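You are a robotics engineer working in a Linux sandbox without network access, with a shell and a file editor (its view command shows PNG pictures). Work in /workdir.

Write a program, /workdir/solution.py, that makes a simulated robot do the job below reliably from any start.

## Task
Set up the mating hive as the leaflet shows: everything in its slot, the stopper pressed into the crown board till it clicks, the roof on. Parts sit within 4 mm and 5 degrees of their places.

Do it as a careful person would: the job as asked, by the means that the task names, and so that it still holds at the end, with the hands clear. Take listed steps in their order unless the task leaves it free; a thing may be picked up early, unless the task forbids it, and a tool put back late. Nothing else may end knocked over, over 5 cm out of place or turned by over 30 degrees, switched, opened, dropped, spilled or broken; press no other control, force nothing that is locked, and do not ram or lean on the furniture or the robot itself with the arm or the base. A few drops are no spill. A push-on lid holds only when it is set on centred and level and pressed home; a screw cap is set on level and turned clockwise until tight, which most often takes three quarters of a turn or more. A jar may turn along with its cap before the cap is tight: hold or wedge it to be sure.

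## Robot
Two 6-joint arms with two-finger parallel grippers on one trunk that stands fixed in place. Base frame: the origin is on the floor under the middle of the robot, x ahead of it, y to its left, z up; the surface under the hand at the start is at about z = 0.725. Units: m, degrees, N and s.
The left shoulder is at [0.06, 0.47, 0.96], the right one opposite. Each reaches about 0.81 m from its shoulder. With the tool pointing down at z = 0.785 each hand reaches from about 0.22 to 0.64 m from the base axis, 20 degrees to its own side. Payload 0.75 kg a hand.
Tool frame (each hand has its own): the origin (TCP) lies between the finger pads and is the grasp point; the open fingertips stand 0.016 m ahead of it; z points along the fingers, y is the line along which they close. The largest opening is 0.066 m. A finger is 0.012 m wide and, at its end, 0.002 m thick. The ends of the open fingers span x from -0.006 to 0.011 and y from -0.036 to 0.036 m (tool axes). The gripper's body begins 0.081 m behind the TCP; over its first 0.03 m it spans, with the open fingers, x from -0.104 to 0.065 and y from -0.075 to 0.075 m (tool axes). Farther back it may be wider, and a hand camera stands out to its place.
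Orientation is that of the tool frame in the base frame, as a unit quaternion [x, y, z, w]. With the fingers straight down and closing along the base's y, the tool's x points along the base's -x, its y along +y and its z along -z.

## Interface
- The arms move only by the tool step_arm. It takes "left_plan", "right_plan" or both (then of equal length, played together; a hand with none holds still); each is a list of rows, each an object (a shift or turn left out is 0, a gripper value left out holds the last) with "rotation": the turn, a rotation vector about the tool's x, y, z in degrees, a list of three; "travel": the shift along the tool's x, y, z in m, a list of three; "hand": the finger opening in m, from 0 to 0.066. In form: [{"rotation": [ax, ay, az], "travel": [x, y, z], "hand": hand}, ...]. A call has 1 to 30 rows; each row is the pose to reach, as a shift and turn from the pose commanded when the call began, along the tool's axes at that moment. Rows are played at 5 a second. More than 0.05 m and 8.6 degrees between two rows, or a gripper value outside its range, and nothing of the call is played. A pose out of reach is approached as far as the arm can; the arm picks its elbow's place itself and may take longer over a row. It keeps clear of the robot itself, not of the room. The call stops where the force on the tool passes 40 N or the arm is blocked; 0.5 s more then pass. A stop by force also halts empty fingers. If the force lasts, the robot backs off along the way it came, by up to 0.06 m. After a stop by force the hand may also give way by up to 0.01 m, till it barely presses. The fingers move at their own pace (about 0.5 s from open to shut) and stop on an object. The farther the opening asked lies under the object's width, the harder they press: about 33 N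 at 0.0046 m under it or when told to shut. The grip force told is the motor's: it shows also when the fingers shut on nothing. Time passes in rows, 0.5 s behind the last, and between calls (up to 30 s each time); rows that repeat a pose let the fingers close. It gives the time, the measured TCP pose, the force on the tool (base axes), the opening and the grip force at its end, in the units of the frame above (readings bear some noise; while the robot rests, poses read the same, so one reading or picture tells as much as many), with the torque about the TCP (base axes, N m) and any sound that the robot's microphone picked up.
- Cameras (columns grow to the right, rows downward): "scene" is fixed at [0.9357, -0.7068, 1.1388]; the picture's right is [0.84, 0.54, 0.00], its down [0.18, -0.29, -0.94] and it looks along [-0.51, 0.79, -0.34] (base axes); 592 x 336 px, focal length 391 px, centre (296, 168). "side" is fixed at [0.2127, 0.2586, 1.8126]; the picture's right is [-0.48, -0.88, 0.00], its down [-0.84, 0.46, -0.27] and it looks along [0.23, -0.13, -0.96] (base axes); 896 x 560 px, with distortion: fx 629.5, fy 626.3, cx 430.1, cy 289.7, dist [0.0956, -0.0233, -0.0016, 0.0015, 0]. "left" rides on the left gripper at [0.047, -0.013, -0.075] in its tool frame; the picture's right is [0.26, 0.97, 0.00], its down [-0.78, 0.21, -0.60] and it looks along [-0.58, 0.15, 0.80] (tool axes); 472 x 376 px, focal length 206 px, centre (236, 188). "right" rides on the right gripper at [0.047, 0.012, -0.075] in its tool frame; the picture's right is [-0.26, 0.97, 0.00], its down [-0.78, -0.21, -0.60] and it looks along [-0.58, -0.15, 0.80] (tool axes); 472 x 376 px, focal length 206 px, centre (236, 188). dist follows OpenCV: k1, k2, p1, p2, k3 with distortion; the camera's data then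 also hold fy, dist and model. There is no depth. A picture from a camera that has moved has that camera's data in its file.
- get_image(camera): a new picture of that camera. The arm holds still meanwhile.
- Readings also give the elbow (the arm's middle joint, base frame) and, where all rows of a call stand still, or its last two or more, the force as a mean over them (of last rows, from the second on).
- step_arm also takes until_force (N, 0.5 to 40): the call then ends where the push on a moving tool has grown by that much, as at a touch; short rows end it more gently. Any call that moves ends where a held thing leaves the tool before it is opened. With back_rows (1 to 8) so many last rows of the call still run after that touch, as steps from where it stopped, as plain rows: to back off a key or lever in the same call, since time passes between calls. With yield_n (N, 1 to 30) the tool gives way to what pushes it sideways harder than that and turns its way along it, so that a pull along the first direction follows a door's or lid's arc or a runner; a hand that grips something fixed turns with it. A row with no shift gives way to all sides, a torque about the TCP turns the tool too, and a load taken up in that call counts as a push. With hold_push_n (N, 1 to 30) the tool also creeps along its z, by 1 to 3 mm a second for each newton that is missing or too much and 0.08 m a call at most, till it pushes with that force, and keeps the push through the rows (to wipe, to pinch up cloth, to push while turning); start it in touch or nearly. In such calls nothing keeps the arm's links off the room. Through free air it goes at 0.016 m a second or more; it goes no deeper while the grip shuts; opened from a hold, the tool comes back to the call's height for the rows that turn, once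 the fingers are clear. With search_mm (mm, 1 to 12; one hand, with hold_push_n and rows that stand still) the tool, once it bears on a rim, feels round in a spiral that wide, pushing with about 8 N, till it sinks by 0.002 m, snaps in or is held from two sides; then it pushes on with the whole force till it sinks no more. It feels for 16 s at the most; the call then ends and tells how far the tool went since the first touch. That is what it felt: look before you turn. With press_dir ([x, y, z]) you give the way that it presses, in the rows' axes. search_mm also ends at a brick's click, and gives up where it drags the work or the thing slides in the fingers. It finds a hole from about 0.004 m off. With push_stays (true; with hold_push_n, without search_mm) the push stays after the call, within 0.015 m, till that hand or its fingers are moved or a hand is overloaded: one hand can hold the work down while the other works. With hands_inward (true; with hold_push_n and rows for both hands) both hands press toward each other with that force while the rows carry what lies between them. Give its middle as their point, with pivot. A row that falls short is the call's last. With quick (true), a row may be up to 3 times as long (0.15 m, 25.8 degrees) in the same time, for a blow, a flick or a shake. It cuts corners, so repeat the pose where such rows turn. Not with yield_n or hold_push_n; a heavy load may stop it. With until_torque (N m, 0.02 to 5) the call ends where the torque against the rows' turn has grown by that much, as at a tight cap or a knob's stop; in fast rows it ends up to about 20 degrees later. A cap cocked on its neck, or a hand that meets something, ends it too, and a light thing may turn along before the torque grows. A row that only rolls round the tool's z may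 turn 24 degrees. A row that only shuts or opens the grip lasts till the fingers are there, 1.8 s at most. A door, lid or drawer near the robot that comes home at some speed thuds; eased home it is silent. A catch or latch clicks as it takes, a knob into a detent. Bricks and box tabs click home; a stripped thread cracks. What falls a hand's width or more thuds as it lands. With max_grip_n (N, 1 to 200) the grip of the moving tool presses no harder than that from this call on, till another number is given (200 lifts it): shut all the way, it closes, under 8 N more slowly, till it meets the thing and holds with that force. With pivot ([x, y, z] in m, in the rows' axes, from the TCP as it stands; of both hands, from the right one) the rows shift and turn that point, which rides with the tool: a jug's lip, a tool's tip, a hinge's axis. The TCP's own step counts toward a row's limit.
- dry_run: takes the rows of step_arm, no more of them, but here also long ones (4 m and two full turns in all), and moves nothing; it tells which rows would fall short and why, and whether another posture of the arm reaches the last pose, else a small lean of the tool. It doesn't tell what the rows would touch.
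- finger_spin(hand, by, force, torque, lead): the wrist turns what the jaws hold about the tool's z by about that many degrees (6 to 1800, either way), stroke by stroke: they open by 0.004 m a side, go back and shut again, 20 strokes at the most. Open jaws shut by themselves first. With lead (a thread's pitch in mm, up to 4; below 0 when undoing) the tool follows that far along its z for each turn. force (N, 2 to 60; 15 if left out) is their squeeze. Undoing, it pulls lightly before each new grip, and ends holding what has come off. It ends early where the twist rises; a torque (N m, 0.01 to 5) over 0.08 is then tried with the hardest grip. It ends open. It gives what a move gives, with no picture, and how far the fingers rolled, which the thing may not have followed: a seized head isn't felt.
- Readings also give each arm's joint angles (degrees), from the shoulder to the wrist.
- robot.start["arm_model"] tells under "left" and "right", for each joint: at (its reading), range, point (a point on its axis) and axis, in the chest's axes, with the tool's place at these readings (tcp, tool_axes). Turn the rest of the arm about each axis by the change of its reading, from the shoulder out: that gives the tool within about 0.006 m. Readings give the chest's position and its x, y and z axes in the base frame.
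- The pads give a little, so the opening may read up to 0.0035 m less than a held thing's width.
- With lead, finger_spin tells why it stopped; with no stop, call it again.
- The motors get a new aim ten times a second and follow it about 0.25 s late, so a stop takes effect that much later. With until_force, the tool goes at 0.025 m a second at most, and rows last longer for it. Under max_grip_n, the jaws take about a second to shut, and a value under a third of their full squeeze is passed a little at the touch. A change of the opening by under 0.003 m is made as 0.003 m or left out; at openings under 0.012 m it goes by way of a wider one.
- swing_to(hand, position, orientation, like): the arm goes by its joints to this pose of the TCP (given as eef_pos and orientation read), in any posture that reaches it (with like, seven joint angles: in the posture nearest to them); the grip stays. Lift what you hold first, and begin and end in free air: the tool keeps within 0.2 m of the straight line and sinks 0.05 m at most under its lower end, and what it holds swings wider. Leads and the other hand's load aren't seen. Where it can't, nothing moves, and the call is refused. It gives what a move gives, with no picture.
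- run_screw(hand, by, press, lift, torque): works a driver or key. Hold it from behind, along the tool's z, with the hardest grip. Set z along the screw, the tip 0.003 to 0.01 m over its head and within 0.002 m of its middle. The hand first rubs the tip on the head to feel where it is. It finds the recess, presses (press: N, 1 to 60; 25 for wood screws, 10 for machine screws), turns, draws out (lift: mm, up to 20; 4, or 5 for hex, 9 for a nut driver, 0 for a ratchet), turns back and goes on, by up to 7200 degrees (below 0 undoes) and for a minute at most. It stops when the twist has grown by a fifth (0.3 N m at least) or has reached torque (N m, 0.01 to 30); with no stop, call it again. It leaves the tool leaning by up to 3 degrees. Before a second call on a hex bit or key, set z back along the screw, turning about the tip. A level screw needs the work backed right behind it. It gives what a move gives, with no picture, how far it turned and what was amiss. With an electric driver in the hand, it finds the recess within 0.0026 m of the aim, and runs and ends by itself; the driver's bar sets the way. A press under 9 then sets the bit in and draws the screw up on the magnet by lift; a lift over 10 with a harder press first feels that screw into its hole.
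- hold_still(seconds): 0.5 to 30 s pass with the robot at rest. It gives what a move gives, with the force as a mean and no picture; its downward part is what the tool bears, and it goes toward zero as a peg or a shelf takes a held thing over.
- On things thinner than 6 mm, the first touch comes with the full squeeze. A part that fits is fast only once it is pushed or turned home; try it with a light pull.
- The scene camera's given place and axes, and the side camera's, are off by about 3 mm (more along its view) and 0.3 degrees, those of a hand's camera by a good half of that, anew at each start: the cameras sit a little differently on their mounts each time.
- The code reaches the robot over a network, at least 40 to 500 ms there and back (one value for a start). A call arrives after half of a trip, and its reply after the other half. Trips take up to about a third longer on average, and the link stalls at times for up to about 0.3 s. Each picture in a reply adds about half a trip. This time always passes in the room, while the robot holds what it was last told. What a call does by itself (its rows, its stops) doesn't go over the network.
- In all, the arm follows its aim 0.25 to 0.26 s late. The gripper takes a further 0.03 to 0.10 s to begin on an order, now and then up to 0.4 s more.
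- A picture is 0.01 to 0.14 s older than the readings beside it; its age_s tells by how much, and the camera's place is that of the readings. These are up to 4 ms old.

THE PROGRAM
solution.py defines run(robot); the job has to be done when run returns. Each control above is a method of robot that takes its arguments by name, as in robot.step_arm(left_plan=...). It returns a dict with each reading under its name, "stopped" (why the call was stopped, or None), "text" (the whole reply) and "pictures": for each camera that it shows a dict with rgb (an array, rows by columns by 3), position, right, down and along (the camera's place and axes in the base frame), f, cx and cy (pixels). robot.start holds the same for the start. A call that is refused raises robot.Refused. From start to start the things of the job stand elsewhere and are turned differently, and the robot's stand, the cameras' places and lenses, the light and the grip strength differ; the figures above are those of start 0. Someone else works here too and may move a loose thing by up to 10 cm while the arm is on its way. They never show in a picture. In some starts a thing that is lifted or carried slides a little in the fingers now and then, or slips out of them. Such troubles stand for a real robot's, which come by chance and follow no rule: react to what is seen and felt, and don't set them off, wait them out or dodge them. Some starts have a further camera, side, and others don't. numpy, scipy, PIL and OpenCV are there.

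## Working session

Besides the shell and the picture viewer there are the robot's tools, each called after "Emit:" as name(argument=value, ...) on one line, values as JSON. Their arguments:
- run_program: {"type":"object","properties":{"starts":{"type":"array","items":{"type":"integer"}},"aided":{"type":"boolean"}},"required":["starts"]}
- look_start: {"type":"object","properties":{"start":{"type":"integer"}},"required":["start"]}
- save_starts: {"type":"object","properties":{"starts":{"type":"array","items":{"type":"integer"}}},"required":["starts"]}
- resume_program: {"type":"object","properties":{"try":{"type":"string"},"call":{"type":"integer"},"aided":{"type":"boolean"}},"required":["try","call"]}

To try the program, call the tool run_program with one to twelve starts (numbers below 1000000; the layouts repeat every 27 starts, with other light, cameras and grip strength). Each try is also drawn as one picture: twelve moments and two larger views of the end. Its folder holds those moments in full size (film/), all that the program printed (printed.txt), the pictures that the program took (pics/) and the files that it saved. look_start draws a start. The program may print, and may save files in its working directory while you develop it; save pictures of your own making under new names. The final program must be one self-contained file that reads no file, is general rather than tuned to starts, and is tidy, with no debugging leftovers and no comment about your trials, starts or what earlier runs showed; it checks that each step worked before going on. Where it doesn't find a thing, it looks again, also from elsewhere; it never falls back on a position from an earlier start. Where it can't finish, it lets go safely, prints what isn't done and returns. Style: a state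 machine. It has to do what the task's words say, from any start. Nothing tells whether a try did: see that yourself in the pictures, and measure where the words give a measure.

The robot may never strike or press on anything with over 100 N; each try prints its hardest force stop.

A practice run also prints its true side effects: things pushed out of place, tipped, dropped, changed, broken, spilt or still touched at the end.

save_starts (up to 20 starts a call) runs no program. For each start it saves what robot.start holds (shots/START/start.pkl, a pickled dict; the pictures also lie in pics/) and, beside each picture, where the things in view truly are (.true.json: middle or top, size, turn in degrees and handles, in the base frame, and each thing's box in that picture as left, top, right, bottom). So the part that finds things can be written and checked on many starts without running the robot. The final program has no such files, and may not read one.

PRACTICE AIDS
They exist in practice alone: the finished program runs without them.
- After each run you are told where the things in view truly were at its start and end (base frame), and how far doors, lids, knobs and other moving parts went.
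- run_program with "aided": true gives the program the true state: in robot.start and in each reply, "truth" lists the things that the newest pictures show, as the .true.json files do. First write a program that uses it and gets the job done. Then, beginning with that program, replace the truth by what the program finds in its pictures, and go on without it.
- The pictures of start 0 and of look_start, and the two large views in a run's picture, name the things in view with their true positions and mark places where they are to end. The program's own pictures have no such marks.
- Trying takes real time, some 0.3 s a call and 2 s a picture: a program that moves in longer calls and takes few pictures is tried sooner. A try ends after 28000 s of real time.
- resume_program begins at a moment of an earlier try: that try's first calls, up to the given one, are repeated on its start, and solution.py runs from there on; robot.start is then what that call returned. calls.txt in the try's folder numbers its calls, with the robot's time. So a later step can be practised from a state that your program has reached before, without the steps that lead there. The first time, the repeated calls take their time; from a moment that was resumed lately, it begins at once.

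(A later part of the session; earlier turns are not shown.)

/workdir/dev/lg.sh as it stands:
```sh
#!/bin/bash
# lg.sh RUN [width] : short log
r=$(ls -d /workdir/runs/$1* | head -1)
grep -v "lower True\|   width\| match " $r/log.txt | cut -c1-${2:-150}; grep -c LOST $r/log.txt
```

View /workdir/v/a.png

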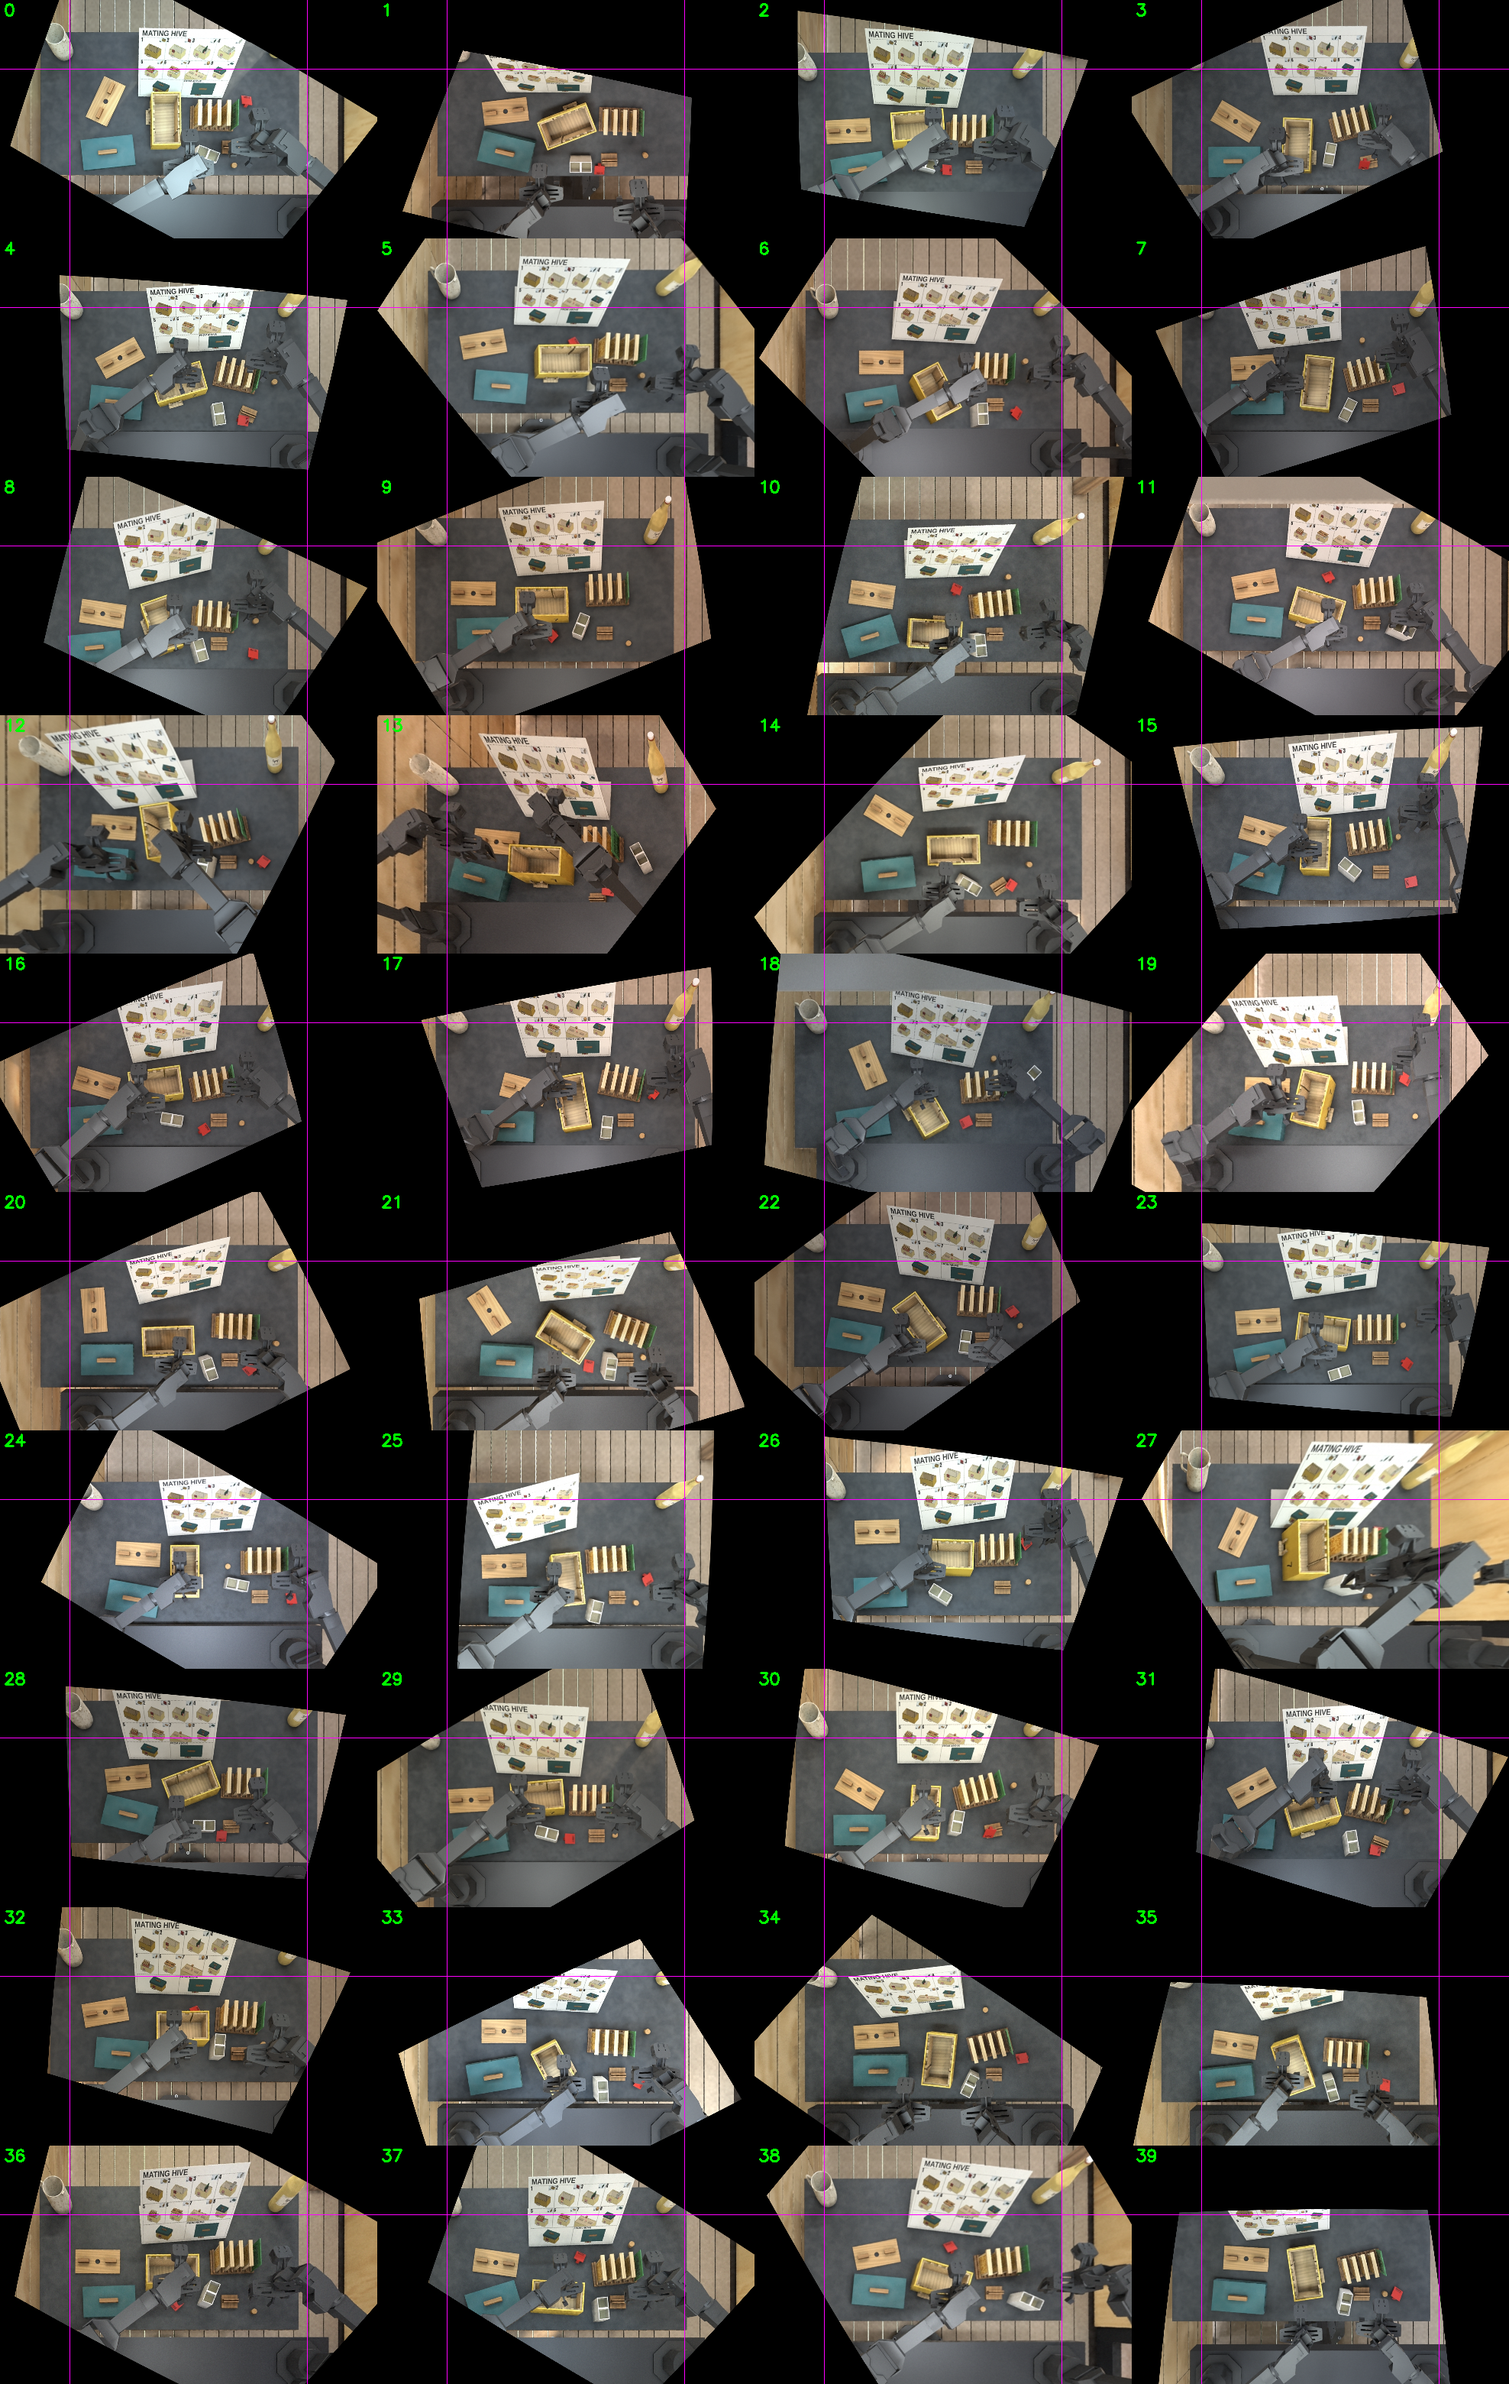

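```bash
cd /workdir/dev; ./lg.sh 044_start13 200 | sed -n '12,75p'
```

```text
  30   121s spot slide holder 3 False  [ 0.79 -0.47  0.74] 2.8s 
  32   128s spot slide holder 4 False  [ 0.79 -0.47  0.74] 2.8s 
  34   136s spot slide holder 5 False  [ 0.79 -0.47  0.74] 3.0s 
  39   154s spot entrance slide 2 True 0.53/118 [ 0.27 -0.21  0.73] 7.9s slide[2. 3. 1.] y-0 t64/64
  58   226s spot mating hive 8 True 0.57/821 [0.35 0.08 0.78] 3.4s hive[-1.  3.  0.] y+0 t0/0
  58   226s spot leaflet 8 True 0.50/474 [ 0.7  -0.01  0.86] 1.5s 
  58   226s spot slide holder 8 True 0.64/221 [ 0.22 -0.17  0.74] 2.3s holder[-0.  2.  0.] y+1 t0/0
  58   226s ALL hive[-2.  3.  0.] y+0 t0/0 roof[-4.  1. -0.] y+0 t0/0 holder[-0.  3.  0.] y+0 t0/0 board[-4.  3.  0.] y+1 t0/0 feeder[3. 3. 0.] y+1 t0/0 holder[-0.  2.  0.] y+1 t0/0 slide[1. 2. 1.] y+
Sliding the hive within reach
  58   226s take left mating hive tilt 0 q [-58.  33.  91.   0.  56.  35.] w 14.0
Taking the entrance slide
  81   292s take right entrance slide tilt 26 q [  39.   23.  139.   85.   20. -132.] w 50.0
Passing it to the other hand
  97   329s take left entrance slide tilt 64 q [-33.   4. 101. -68.  52.  89.] w 16.0
Taking the queen excluder
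 144   408s take right queen excluder tilt 3 q [  27.   31.   91.   -3.   59. -151.] w 4.0
Taking the fondant feeder
 194   497s take right fondant feeder tilt 0 q [  13.   17.  119.    0.   44. -105.] w 8.0
Taking the comb frame 1
 243   583s take right comb frame 1 tilt 1 q [  43.   48.   59.   -1.   73. -137.] w 18.0
Taking the comb frame 2
 287   668s take right comb frame 2 tilt 1 q [  39.   42.   70.    1.   67. -141.] w 18.0
   [311] stopped in row 6 (right hand): the held thing left the tool; the commanded pose is now the measured one
Trouble: the right arm was stopped: stopped in row 6 (right hand): the held thing left the tool; the commanded pose is now the measured one
 318   750s spot comb frame 2 2 True 0.69/141 [ 0.33 -0.    0.79] 6.0s fr2[7. 5. 0.] y+1 t10/0
Taking the comb frame 2
 318   750s take left comb frame 2 tilt 10 q [-65.  46.  62.  11.  72.   8.] w 18.0
Trouble: not where it was: queen excluder
 326   785s spot queen excluder 2 False  [ 0.3  -0.01  0.79] 3.0s 
 330   802s spot queen excluder 3 False  [ 0.3  -0.01  0.79] 3.9s 
 333   818s spot queen excluder 4 False  [ 0.3  -0.01  0.79] 5.0s 
 335   827s spot queen excluder 5 False  [ 0.3  -0.01  0.79] 6.9s 
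 357   903s spot leaflet 10 True 0.53/356 [ 0.7  -0.01  0.86] 2.5s 
 357   903s spot queen excluder 10 False  [ 0.3  -0.01  0.79] 8.9s 
 362   928s spot queen excluder 2 False  [ 0.3  -0.01  0.79] 3.4s 
 365   942s spot queen excluder 3 False  [ 0.3  -0.01  0.79] 4.5s 
 367   952s spot queen excluder 4 False  [ 0.3  -0.01  0.79] 5.1s 
 369   962s spot queen excluder 5 True 0.40/191 [ 0.3  -0.01  0.79] 6.0s exclud[-1.  1. -0.] y+1 t3/0
Taking the comb frame 2
 369   962s take right comb frame 2 tilt 20 q [ 55.  36.  82.  21.  51. -61.] w 18.0
Taking the comb frame 3
 417  1044s take right comb frame 3 tilt 9 q [  37.   33.   87.   -6.   52. -140.] w 18.0
Taking the comb frame 4
 478  1148s take right comb frame 4 tilt 20 q [  35.   26.  104.  -18.   35. -131.] w 18.0
Trouble: the right arm cannot reach there
Trouble: the place of the comb frame 4 is out of reach
Trouble: the place of the comb frame 4 is out of reach
Trouble: the place of the comb frame 4 is out of reach
Trouble: the place of the comb frame 4 is out of reach
Trouble: the place of the comb frame 4 is out of reach
Trouble: the place of the comb frame 4 is out of reach
Trouble: the place of the comb frame 4 is out of reach
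Trouble: the place of the comb frame 4 is out of reach
Trouble: the place of the comb frame 4 is out of reach
Trouble: the place of the comb frame 4 is out of reach
Trouble: the place of the comb frame 4 is out of reach
Not done: comb frame 4, crown board, stopper, hive roof
 521  1256s END placed ['slide', 'exclud', 'feeder', 'fr1', 'fr2', 'fr3'] real 850s
3
```

```bash
cd /workdir/dev; n=$(grep -n "Taking the stopper" /workdir/runs/044_start15/log.txt | head -1 | cut -d: -f1); sed -n "$((n-6)),$((n+50))p" /workdir/runs/044_start15/log.txt | cut -c1-215
```

```text
 456   962s match lr board 0.54/475 hive 0.66/246 | off [-2.7 -2.  33.5] [ 0.9 -0.3  0.7]  0.9s board[-6. -1. -0.] y+0 t1/1 hive[-7. -1.  0.] y+1 t0/0
 459   970s    lower True [-0.3  0.1 -0.3] miss 0.4 F [ 0.8 -1.6  0.2]
 461   970s match lr board 0.49/402 hive 0.64/239 | off [-0.2  0.6  9.1] [ 0.1  0.1 -0.2]  0.4s board[-6. -0. -0.] y+0 t0/0 hive[-8. -1.  0.] y+1 t0/0
 465   978s    lower True [ 0.5 -0.6  1.3] miss 1.1 F [-0.3 -1.2  0.7]
 467   978s match lr board 0.47/257 hive 0.71/283 | off [0.1 0.7 1.6] [0.1 0.3 0.1]  0.7s board[-6. -1.  0.] y+1 t0/0 hive[-7. -0.  0.] y+1 t0/0
 474   990s match lr board 0.56/310 hive 0.70/476 | off [ 0.2 -0.1 -0.6] [ 0.7 -0.1  0.1]  0.8s board[-6. -1. -0.] y+1 t1/0 hive[-7. -1.  0.] y+1 t0/0
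Taking the stopper
 474   990s take right stopper tilt 0 q [  11.   42.   88.    0.   50. -157.] w 26.0
 477  1002s match r holder 0.75/499 holder 0.89/120 stoppe 0.73/36  0.5s holder[-3. -2.  0.] y-0 t0/0 holder[-5. -1.  0.] y-1 t0/0
 480  1007s match r stoppe 0.55/53  0.1s stoppe[-3. -1.  0.] y-0 t0/0
 483  1014s    lower True [-0.4  0.7 -1.2] miss 0.9 F [-4.4 -1.1  1. ]
 484  1016s    width 24.2
 487  1020s match r stoppe 0.69/36  0.1s stoppe[-4. -0.  1.] y-1 t2/0
 492  1034s match rl stoppe 0.23/37 hive 0.72/329 board 0.42/187 | off [ 2.6  3.2 33.4] [ 0.6 -0.8  0.5]  0.9s stoppe[-4.  3.  0.] y+0 t1/2 hive[-7.  3.  0.] y+1 t0/0
 496  1043s    lower True [ 0.4 -0.4  1.2] miss 0.8 F [-0.6 -0.5 -2.7]
 498  1043s match rl stoppe 0.51/29 hive 0.72/300 board 0.45/153 | off [-4.   1.2 13.8] [-0.1  0.5 -0. ]  0.6s stoppe[-2.  4.  3.] y+0 t1/3 hive[-7.  5.  0.] y+1 t0/0
 502  1048s match rl stoppe 0.58/28 hive 0.71/295 board 0.44/166 | off [-3.   1.  10.7] [ 0.2  3.3 -0. ]  0.7s stoppe[-1.  4.  5.] y+0 t3/3 hive[-7.  5.  0.] y+1 t0/0
 507  1055s match rl stoppe 0.23/29 hive 0.71/290 board 0.44/176 | off [ 0.6  1.  11.2] [0.2 1.6 0.2]  0.7s stoppe[-1.  4.  4.] y+0 t2/1 hive[-7.  5.  0.] y+1 t0/0
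 511  1060s match rl stoppe 0.23/29 hive 0.71/291 board 0.41/162 | off [-0.3  0.5  9.8] [ 0.  -0.9 -0. ]  0.7s stoppe[-2.  3.  3.] y+0 t1/3 hive[-6.  6.  0.] y+1 t0/0
 514  1068s    lower False [3.8 0.2 4.7] miss 4.5 F [-2. -6.  8.]
 516  1068s match rl stoppe 0.54/18 hive 0.72/314 board 0.54/158 | off [-2.6 -0.8  5.3] [-0.2 -6.3 -0.6]  0.7s stoppe[-3.  2.  2.] y+0 t6/11 hive[-8.  4.  0.] y+1 t0/0
 523  1078s match rl stoppe 0.26/29 hive 0.73/315 board 0.53/175 | off [0.9 0.6 7.9] [ 0.8  0.3 -0.1]  0.7s stoppe[-4.  2.  3.] y-0 t1/5 hive[-7.  3.  0.] y+1 t0/0
 529  1091s    lower False [1.3 0.7 5.6] miss 2.6 F [ 0.5 -1.4  8.9]
 531  1091s match rl stoppe 0.40/19 hive 0.73/317 board 0.51/181 | off [-1.3 -2.2  7. ] [ 0.1 -1.  -0.1]  0.7s stoppe[-5.  1.  2.] y-0 t1/4 hive[-8.  2.  0.] y+1 t0/0
 538  1101s match rl stoppe 0.29/20 hive 0.75/302 board 0.49/179 | off [-1.1 -2.1 13.4] [-0.2 -3.6  0. ]  0.7s stoppe[-4.  0.  3.] y-0 t4/3 hive[-7.  1.  0.] y+1 t0/0
 542  1106s match rl stoppe 0.41/14 hive 0.74/287 board 0.56/178 | off [-0.8 -1.3 11.3] [ 0.1  0.6 -0. ]  0.7s stoppe[-4.  0.  5.] y-0 t1/1 hive[-7.  1.  0.] y+1 t0/0
 546  1115s    lower False [ 4.1 -1.2  4.5] miss 4.7 F [ 0.1 -2.2  8.6]
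 548  1115s match rl stoppe 0.35/20 hive 0.72/292 board 0.57/176 | off [-4.  -0.7  5.6] [-0.1  3.8 -0.5]  0.6s stoppe[-4.  0.  4.] y-1 t4/10 hive[-6.  1.  0.] y+1 t0/0
 555  1125s match rl stoppe 0.40/26 hive 0.73/311 board 0.53/162 | off [ 1.2 -2.3  9.7] [-0.3  2.4 -0. ]  0.7s stoppe[-3. -0.  4.] y-0 t2/14 hive[-6.  1.  0.] y+1 t0/0
 561  1138s    lower False [ 3.9 -0.4  3.8] miss 4.3 F [3.  1.8 7.9]
 563  1138s match rl stoppe 0.49/13 hive 0.72/314 board 0.52/155 | off [-2.9 -0.8  5.4] [-0.4 -2.  -0.2]  0.7s stoppe[-4.  0.  3.] y-0 t2/16 hive[-7.  1.  0.] y+1 t0/0
 566  1142s match rl stoppe 0.56/23 hive 0.73/312 board 0.55/171 | off [-0.3 -0.8 10.6] [ 0.6  4.8 -0.1]  0.7s stoppe[-2. -1.  5.] y-0 t5/15 hive[-6.  1.  0.] y+1 t0/0
 571  1152s    lower False [ 4.4 -1.2  2.9] miss 4.8 F [3.2 2.5 7.5]
 573  1152s match rl stoppe 0.36/17 hive 0.72/307 board 0.54/159 | off [-4.  -0.2  5.5] [-0.4 -0.2 -0.3]  0.7s stoppe[-1. -1.  4.] y-0 t0/24 hive[-6.  1.  0.] y+1 t0/0
 580  1163s match rl stoppe 0.30/29 hive 0.76/290 board 0.50/190 | off [ 2.5 -0.9 11.5] [0.3 1.6 0.2]  0.7s stoppe[-1. -1.  5.] y-1 t2/24 hive[-7.  1.  0.] y+1 t0/0
 583  1166s match rl stoppe 0.38/25 hive 0.73/303 board 0.49/169 | off [ 1.1 -1.8 10.5] [-0.2  0.3 -0. ]  0.7s stoppe[-0. -1.  6.] y-1 t0/26 hive[-6.  1.  0.] y+1 t0/0
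 586  1174s    lower False [ 4.9 -0.6  4.8] miss 5.6 F [-2.9 -5.9 11.1]
 588  1174s match rl stoppe 0.24/29 hive 0.74/291 board 0.51/169 | off [-3.8 -1.1  6.9] [-0.5  0.3 -0.7]  0.7s stoppe[ 0. -1.  5.] y-1 t1/29 hive[-7.  1.  0.] y+1 t0/0
Trouble: the stopper does not go in
 591  1180s match r stoppe 0.08/26  0.1s stoppe[ 2. -2. -0.] y+3 t1/27
 596  1192s match rl stoppe 0.13/30 hive 0.70/412 board 0.55/278 | off [ 2.5 -6.  38.4] [-1.7 -2.4  0.3]  1.0s stoppe[-6. -2.  0.] y+3 t3/27 hive[-10.   1.   0.] y+1 t0/0
 599  1200s    lower True [0.4 0.7 1.5] miss 1.0 F [0.9 1.8 1.3]
 601  1200s match rl stoppe 0.18/26 hive 0.70/373 board 0.58/256 | off [ 0.9 -1.6 11.1] [ 0.6  1.3 -0.1]  0.8s stoppe[-8. -3.  0.] y+4 t1/24 hive[-11.   0.   0.] y+1 t0/0
 604  1208s    lower False [-1.   1.   4.5] miss 2.2 F [-3.6 -4.9 13.2]
 606  1208s match rl stoppe 0.25/29 hive 0.70/391 board 0.56/200 | off [ 4.7 -3.9  7.3] [-1.9 -3.3  0. ]  0.8s stoppe[-10.  -2.   0.] y+4 t4/26 hive[-12.  -0.   0.] y+1 t0/0
 611  1215s match rl stoppe 0.53/19 hive 0.70/404 board 0.60/174 | off [ 0.9 -1.1  8.3] [ 0.1 -0.1  0.2]  0.8s stoppe[-9. -3.  1.] y+4 t0/22 hive[-12.  -0.   0.] y+1 t0/0
 616  1225s    lower False [0.4 0.5 5.3] miss 2.0 F [-5.5 -8.9 11.2]
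 618  1225s match rl stoppe 0.47/20 hive 0.70/402 board 0.60/179 | off [ 0.7 -2.3  9.4] [-0.5 -1.3 -0.2]  0.8s stoppe[-10.  -3.   3.] y+4 t1/22 hive[-12.  -1.   0.] y+1 t0/0
 625  1236s match rl stoppe 0.27/22 hive 0.70/393 board 0.62/184 | off [ 1.1 -2.9 10.9] [ 0.1 -0.3 -0.2]  0.6s stoppe[-10.  -4.   4.] y+5 t0/21 hive[-13.  -1.   0.] y+1 t0/0
 630  1246s    lower False [1.1 1.3 7. ] miss 3.1 F [-1.3 -3.1 17.2]
 632  1246s match rl stoppe 0.43/19 hive 0.70/405 board 0.62/174 | off [ 0.8 -3.2  9.1] [-0.9 -0.3 -0. ]  0.8s stoppe[-10.  -4.   3.] y+5 t1/20 hive[-12.  -1.   0.] y+1 t0/0
 638  1255s match rl stoppe 0.35/21 hive 0.68/371 board 0.58/177 | off [ 0.7 -1.5 10.1] [-0.1  0.3  0.2]  0.8s stoppe[-9. -3.  4.] y+5 t0/20 hive[-12.  -1.   0.] y+1 t0/0
 644  1267s    lower False [1.2 1.7 7.6] miss 3.5 F [-4.7 -8.2 12. ]
 646  1267s match rl stoppe 0.39/18 hive 0.70/384 board 0.64/187 | off [ 0.8 -2.7  9.1] [-1.2 -1.1  0.1]  0.9s stoppe[-10.  -3.   3.] y+6 t2/20 hive[-12.  -1.   0.] y+0 t0/0
 649  1271s match rl stoppe 0.32/21 hive 0.67/375 board 0.59/175 | off [ 1.1 -0.9 10. ] [ 0.1  0.8 -0.1]  0.7s stoppe[-10.  -3.   4.] y+5 t1/18 hive[-12.  -1.   0.] y+0 t0/0
 652  1278s    lower False [1.2 2.4 7.3] miss 4.0 F [-0.3  0.9 16. ]
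 654  1278s match rl stoppe 0.35/17 hive 0.70/390 board 0.65/189 | off [ 1.  -3.3  9.2] [-1.3 -0.4  0.1]  0.8s stoppe[-10.  -4.   3.] y+6 t1/19 hive[-12.  -1.   0.] y+0 t0/0
```

```bash
cd /workdir/dev; cat ovs.sh; python3 - <<'EOF'
import cv2,glob,numpy as np
ims=[cv2.imread(glob.glob(f'/workdir/runs/044_start15/ov/{n:04d}_m*')[0]) for n in (492,498)]
cv2.imwrite('/workdir/v/a.png',np.vstack(ims))
EOF
```

```text
#!/bin/bash
# ovs.sh RUN scale n...
r=$(ls -d /workdir/runs/$1* | head -1); s=$2; shift; shift
python3 - "$r" "$s" "$@" <<'P'
import sys,glob,cv2,numpy as np
r,s=sys.argv[1],float(sys.argv[2]); T=[]
for n in sys.argv[3:]:
    f=sorted(glob.glob(f'{r}/ov/{int(n.split("_")[0]):04d}_{n.split("_")[1] if "_" in n else ""}*'))[0]; im=cv2.imread(f)
    for k in range(im.shape[1]//944):
        t=cv2.resize(im[:,944*k:944*k+944],None,fx=s,fy=s,interpolation=cv2.INTER_AREA); cv2.putText(t,n,(5,20),0,.7,(0,255,255),2); T.append(t)
c=min(len(T),int(1500/(944*s)))
while len(T)%c: T.append(T[0]*0)
cv2.imwrite('/workdir/v/a.png',np.vstack([np.hstack(T[i:i+c]) for i in range(0,len(T),c)]))
P
```

View /workdir/v/a.png

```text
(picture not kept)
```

```bash
cd /workdir/dev; cat src/c_vision.py
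```

```text
# ------------------------------------------------------------------ what is known

class Node:
    """A frame that rides on its parent, or stands in the room if it has none."""

    def __init__(self, name, T=EYE, parent=None):
        self.name, self.T, self.parent, self.slot = name, T, parent, None

    @property
    def world(self):
        return self.T if self.parent is None else self.parent.world @ self.T

    def rides_on(self, other):
        return self is other or (self.parent is not None and self.parent.rides_on(other))

    def state(self):
        return self.T

    def nudge(self, state, step):
        self.T = state @ step_pose(step)

    def basis(self):
        """The step of this frame for each of its uncertain quantities."""
        return np.eye(6)

    def sway(self, size):
        """The step of this frame in the room, as a function of all uncertain quantities."""
        M = np.zeros((6, size)) if self.parent is None else adjoint(inv(self.T)) @ self.parent.sway(size)
        M[:, self.slot] += self.basis()
        return M


class Belief:
    """The joint covariance of all nodes, six quantities each."""

    def __init__(self):
        self.nodes, self.cov = [], np.zeros((0, 0))

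    def reset(self, node, doubt):
        if node.slot is None:
            node.slot = slice(len(self.cov), len(self.cov) + 6)
            self.nodes.append(node)
            self.cov = np.pad(self.cov, (0, 6))
        self.cov[node.slot, :] = self.cov[:, node.slot] = 0
        self.loosen(node, doubt)

    def loosen(self, node, doubt):
        self.cov[node.slot, node.slot] += doubt @ doubt.T

    def relative(self, node, other):
        size = len(self.cov)
        return node.sway(size) - adjoint(inv(node.world) @ other.world) @ other.sway(size)

    def save(self):
        return [(n, n.parent, n.state()) for n in self.nodes], self.cov.copy()

    def restore(self, saved):
        for node, parent, state in saved[0]:
            node.parent = parent
            node.nudge(state, np.zeros(6))
        self.cov = saved[1].copy()


# ------------------------------------------------------------------ fitting shapes to pictures

def features(rgb):
    """Brightness and two colour ratios, on a logarithmic scale."""
    c = np.log(np.asarray(rgb, np.float32) + 12)
    r, g, b = c[..., 0], c[..., 1], c[..., 2]
    return np.stack([(r + g) * 0.3, (r - g) * 1.2, b - (r + g) / 2], -1)


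def colour_fit(seen, expected):
    """1 where the hue and saturation seen agree with those expected, falling to 0."""
    c, e = seen[..., 1:], expected[..., 1:]
    strength = (e * e).sum(-1)
    scale = np.clip((c * e).sum(-1) / (strength + 1e-6), 0.55, 1.35)
    off = ((c - scale[..., None] * e) ** 2).sum(-1)
    return 1 / (1 + (off / (0.02 + 0.03 * strength)) ** 2)


def sample(image, uv):
    uv = uv.astype(np.float32)
    return cv2.remap(image, uv[..., 0], uv[..., 1], cv2.INTER_LINEAR, borderMode=cv2.BORDER_REPLICATE)


def cast(things, o, d):
    """Distance, material and normal of what each ray meets first."""
    far, material, normal = np.full(len(d), np.inf), np.zeros(len(d), int), np.tile([0.0, 0, 1], (len(d), 1))
    for thing in things:
        T = thing.world
        R = T[:3, :3]
        rays, distance, stuff, n = thing.shape.cast((o - T[:3, 3]) @ R, d @ R)
        nearer = distance < far[rays]
        rays = rays[nearer]
        far[rays], material[rays], normal[rays] = distance[nearer], stuff[nearer], n[nearer] @ R.T
    return far, material, normal


class Picture:
    def __init__(self, data, camera):
        self.camera, self.rgb = camera, data["rgb"]
        self.f = np.array([data["f"], data.get("fy", data["f"])])
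        self.centre = np.array([data["cx"], data["cy"]]) - 0.5
        self.distortion = data.get("dist")
        self.size = np.array(self.rgb.shape[1::-1])
        self.soft = cv2.GaussianBlur(self.rgb.astype(np.float32), (0, 0), 0.6)
        self.features = features(self.soft)
        self.hidden = np.zeros(self.rgb.shape[:2], np.uint8)

    def project(self, points):
        local = apply(inv(self.camera.world), points)
        u = local[..., :2] / np.maximum(local[..., 2:], MM)
        if self.distortion is not None:
            k1, k2, p1, p2 = self.distortion[:4]
            x, y = u[..., 0], u[..., 1]
            r2 = np.minimum(x * x + y * y, 2)
            g = 1 + k1 * r2 + k2 * r2 * r2
            u = np.stack([x * g + 2 * p1 * x * y + p2 * (r2 + 2 * x * x), y * g + p1 * (r2 + 2 * y * y) + 2 * p2 * x * y], -1)
        return u * self.f + self.centre

    def cover(self, hulls, margin, mask=None):
        """Marks the pixels behind convex bodies, given by their corners, as hidden."""
        mask = self.hidden if mask is None else mask
        depth = apply(inv(self.camera.world), hulls)[..., 2]
        for corners, ahead in zip(self.project(hulls), depth):
            if ahead.max() > 0.01:
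                outline = cv2.convexHull(np.clip(corners, -3e4, 3e4).astype(np.int32))
                cv2.fillConvexPoly(mask, outline, 1)
                cv2.polylines(mask, [outline], True, 1, 2 * margin)

    def shows(self, uv, border=2):
        inside = np.all((uv >= border) & (uv <= self.size - 1 - border), -1)
        at = np.clip(np.rint(uv), 0, self.size - 1).astype(int)
        return inside & (self.hidden[at[..., 1], at[..., 0]] == 0)


class Outline:
    """The visible edge points of one thing in one picture, with the look of both sides."""

    def __init__(self, picture, thing, scene, most=350):
        self.picture, self.thing = picture, thing
        T, eye = thing.world, picture.camera.world[:3, 3]
        points, ways = apply(T, thing.shape.points), thing.shape.ways @ T[:3, :3].T
        uv = picture.project(points)
        i = np.flatnonzero(picture.shows(uv) & ((points - eye) @ picture.camera.world[:3, 2] > 0.02))
        ray = unit(points[i] - eye)
        seen = cast(scene, eye, ray)[0] > np.linalg.norm(points[i] - eye, axis=1) - 0.4 * MM
        i, ray = i[seen], ray[seen]
        along = picture.project(points[i] + ways[i] * MM) - uv[i]
        normal = unit(along[:, ::-1] * [-1, 1])
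        across = unit(np.cross(ray, ways[i]))
        across *= np.sign(((picture.project(points[i] + across * MM) - uv[i]) * normal).sum(1))[:, None]
        beside = unit(ray + across * np.array([0.25, -0.25, 2, -2])[:, None, None] / picture.f[0])
        far, material, facing = (x.reshape(4, len(i), *x.shape[1:]) for x in cast(scene, eye, beside.reshape(-1, 3)))
        up = np.clip(facing[..., 2:], 0, 1)
        looks = LOOKS[material, 0] * up + LOOKS[material, 1] * (1 - up)
        contrast = np.linalg.norm(looks[0] - looks[1], axis=1)
        crease = (np.abs((facing[0] * facing[1]).sum(1)) < 0.5) | (np.ptp(np.minimum(far[:2], 9), axis=0) > 0.015)
        crowded = (np.linalg.norm(looks[:2] - looks[2:], axis=2) > 0.12) | ((facing[:2] * facing[2:]).sum(2) < 0.5)
        length = np.minimum(np.linalg.norm(along, axis=1) * Shape.STEP / MM / 3, 1)
        weight = np.where(contrast > 0.12, np.minimum(contrast / 0.5, 1), 0.25 * crease) * length * 0.35 ** crowded.sum(0)
        change = looks[0] - looks[1] + looks[2] - looks[3]
        k = np.flatnonzero(weight > 0.04)
        stride = max(1, len(k) / most)
        k = k[(np.arange(int(len(k) / stride)) * stride).astype(int)]
        self.points, self.normal, self.weight = thing.shape.points[i[k]], normal[k], weight[k] * stride
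        self.looks, self.doubt = looks[2:, k], HUE_DOUBT[material[2:, k]]
        self.change, self.signed = unit(change[k]), np.linalg.norm(change[k], axis=1) > 0.24

    def profile(self, reach, pitch):
        """How much each place along each point's normal looks like that edge, and where it is."""
        uv = self.picture.project(apply(self.thing.world, self.points))
        gap, count = int(round(1 / pitch)), int(math.ceil(reach / pitch))
        t = np.arange(-count - 2 * gap, count + 2 * gap + 1) * pitch
        at = uv[:, None] + t[:, None] * self.normal[:, None]
        seen, light = sample(self.picture.features, at), sample(self.picture.soft, at)
        glare = np.clip((light[..., 0] - 238) / 15, 0, 0.85)

        def aside(values, pixels):
            return values[:, (2 + pixels) * gap:values.shape[1] - (2 - pixels) * gap]

        change = aside(seen, 1) - aside(seen, -1)
        size = np.linalg.norm(change, axis=-1)
        agree = (change * self.change[:, None]).sum(-1) / (size + 1e-6)
        score = np.where(self.signed[:, None], np.clip(agree, 0, 1), 0.8) * size ** 2 / (size ** 2 + 0.006)
        for pixels, look, doubt in zip((2, -2), self.looks, self.doubt[..., None]):
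            doubt = np.maximum(doubt, aside(glare, pixels) * (look[:, :1] > GLARING))
            score *= doubt + (1 - doubt) * colour_fit(aside(seen, pixels), look[:, None])
        slope = np.linalg.norm(aside(light, 1) - aside(light, -1), axis=-1)
        before, here, after = slope[:, :-2], slope[:, 1:-1], slope[:, 2:]
        peak = np.pad((here >= before) & (here > after), ((0, 0), (1, 1)))
        fine = np.clip(0.5 * (before - after) / np.minimum(before - 2 * here + after, -1e-6), -0.5, 0.5)
        shown = self.picture.shows(at, 1)
        return score * peak * aside(shown, 2) * aside(shown, -2), aside(t[None], 0) + np.pad(fine, ((0, 0), (1, 1))) * pitch

    def jacobian(self):
        """Pixels along the normals for a step of the thing."""
        nearby = self.picture.project(apply(self.thing.world, self.points + np.eye(4, 3)[:, None] * 1e-4))
        slope = ((nearby[:3] - nearby[3]) * self.normal).sum(2).T * 1e4
        return np.c_[slope, np.cross(self.points, slope)]


class Fit:
    """Moves the nodes, within their uncertainty, till the things' edges fall on those seen."""
    TRUST = 0.25
    SHAKE = spread(0.15, 0.15, 0.25, 0.05, 0.05, 0.05)

    def __init__(self, belief, pictures, things, scene, tries=3, reach=60):
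        self.belief, self.things, self.scene, self.reach = belief, things, scene, reach
        self.pairs = [(p, t) for p in pictures for t in things]
        self.start = [(node, node.state()) for node in belief.nodes]
        self.rng = np.random.default_rng(0)
        self.whiten()
        self.z, self.cov = np.zeros(self.root.shape[1]), np.eye(self.root.shape[1])
        self.draw()
        results = []
        for z in self.guesses(tries):
            self.set(z)
            self.refine(3.5, 2.2, 1.5)
            self.refine(1.3, 1.0)
            results.append((self.judge(), self.z))
        self.set(max(results, key=lambda r: r[0])[1])
        self.refine(1.0, 0.8)
        self.merit = self.judge()

    def whiten(self):
        """Finds the few independent unit normal quantities that show in the pictures."""
        M = np.array([self.belief.relative(t, p.camera) for p, t in self.pairs])
        scaled = (M * np.array([1, 1, 1, 0.1, 0.1, 0.1])[:, None]).reshape(-1, M.shape[2])
        size, way = np.linalg.eigh(scaled @ self.belief.cov @ scaled.T)
        keep = size > 1e-10
        self.root = self.belief.cov @ scaled.T @ (way[:, keep] / np.sqrt(size[keep]))
        self.steps = dict(zip(self.pairs, M @ self.root))

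    def set(self, z):
        self.z, x = z, self.root @ z
        for node, state in self.start:
            node.nudge(state, x[node.slot])

    def draw(self):
        self.lines = [o for o in (Outline(p, t, self.scene) for p, t in self.pairs) if len(o.points) > 2]
        if self.lines:
            self.J = np.vstack([o.jacobian() @ self.steps[o.picture, o.thing] for o in self.lines])
            self.weight = np.concatenate([o.weight for o in self.lines])
            ends = np.cumsum([0] + [len(o.points) for o in self.lines])
            self.rows = [slice(a, b) for a, b in zip(ends, ends[1:])]

    def profiles(self, reach, pitch=1.0):
        return (np.vstack(x) for x in zip(*(o.profile(reach, pitch) for o in self.lines)))

    def guesses(self, tries, draws=500):
        """Distinct starting points, from random sets of likely edge matches."""
        if not self.lines:
            return [self.z]
        wander = np.linalg.norm(self.J, axis=1)
        reach = int(np.clip(2.5 * np.percentile(wander, 85) + 2, 4, self.reach))
        score, at = self.profiles(reach)
        odds = (score ** 2 * self.weight[:, None] * np.exp(-0.5 * (at / (1.5 * wander[:, None] + 1)) ** 2)).ravel()
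        if odds.sum() <= 0:
            return [self.z]
        Z = [self.z[None]]
        for k in (2, 3, 4, 6):
            pick = self.rng.choice(len(odds), (draws, k), p=odds / odds.sum())
            A = self.J[pick // score.shape[1]]
            Z.append((A * np.linalg.solve(A @ A.transpose(0, 2, 1) + 0.7 * np.eye(k), at.ravel()[pick][..., None])).sum(1))
        Z = np.vstack(Z)
        some = self.rng.permutation(len(score))[:300]
        J, weight = self.J[some], self.weight[some] * len(score) / len(some)
        score, at, rows = score[some].astype(np.float32), at[some], np.arange(len(some))
        apart = np.subtract.outer(*[np.arange(score.shape[1], dtype=np.float32)] * 2)
        for width in (2.5, 1.8, 1.2):
            near = score[:, None, :] * np.exp(-0.5 * (apart / width) ** 2)
            where = np.clip(np.rint(Z @ J.T) + reach, 0, 2 * reach).astype(int)
            value = near.max(2)[rows, where] * weight
            best = np.argsort(0.5 * (Z * Z).sum(1) - self.TRUST * value.sum(1))[:60]
            goal = at[rows, near.argmax(2)[rows, where[best]]]
            WJ = value[best][:, :, None] * J * self.TRUST / width
            Z = np.linalg.solve(WJ.transpose(0, 2, 1) @ J + np.eye(J.shape[1]), (WJ * goal[:, :, None]).sum(1)[..., None])[..., 0]
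        out = []
        for z in Z:
            if len(out) < tries and all(np.average((J @ (z - y)) ** 2, weights=weight) > 4 for y in out):
                out.append(z)
        return out

    def matches(self, width):
        score, at = self.profiles(2.5 * width + 1, 0.5 if width < 2 else 1.0)
        near = score * np.exp(-0.5 * (at / width) ** 2)
        rows, k = np.arange(len(near)), near.argmax(1)
        return near[rows, k] * self.weight, at[rows, k]

    def refine(self, *widths):
        self.draw()
        for width in widths if self.lines else ():
            value, goal = self.matches(width)
            self.stiffness = value * self.TRUST / (0.5 * width) ** 2
            WJ = self.J * self.stiffness[:, None]
            self.set(self.z + np.linalg.solve(WJ.T @ self.J + np.eye(len(self.z)), WJ.T @ goal - self.z))

    def judge(self):
        """Sets for each thing the edge length that should show, and the share of it that does."""
        self.due, found = dict.fromkeys(self.things, 0.0), dict.fromkeys(self.things, 0.0)
        if self.lines:
            value = self.matches(1.0)[0]
            for line, rows in zip(self.lines, self.rows):
                found[line.thing] += value[rows].sum()
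                self.due[line.thing] += line.weight.sum()
        self.share = {t: found[t] / (self.due[t] + 1) for t in self.things}
        return self.TRUST * (sum(found.values()) - 0.3 * sum(self.due.values())) - 0.5 * self.z @ self.z

    def keep(self):
        """Narrows the belief by what was seen, allowing for small errors of shape and lens."""
        gain = np.eye(len(self.z))
        for line, rows in zip(self.lines, self.rows) if self.lines else ():
            J, steps = line.jacobian(), self.steps[line.picture, line.thing]
            told = (J * self.stiffness[rows, None]).T @ J
            shake = adjoint(inv(line.thing.world) @ line.picture.camera.world) @ self.SHAKE
            gain += steps.T @ np.linalg.solve(np.eye(6) + told @ shake @ shake.T, told) @ steps
        self.belief.cov = self.belief.cov - self.root @ (np.eye(len(gain)) - np.linalg.inv(gain)) @ self.root.T
```

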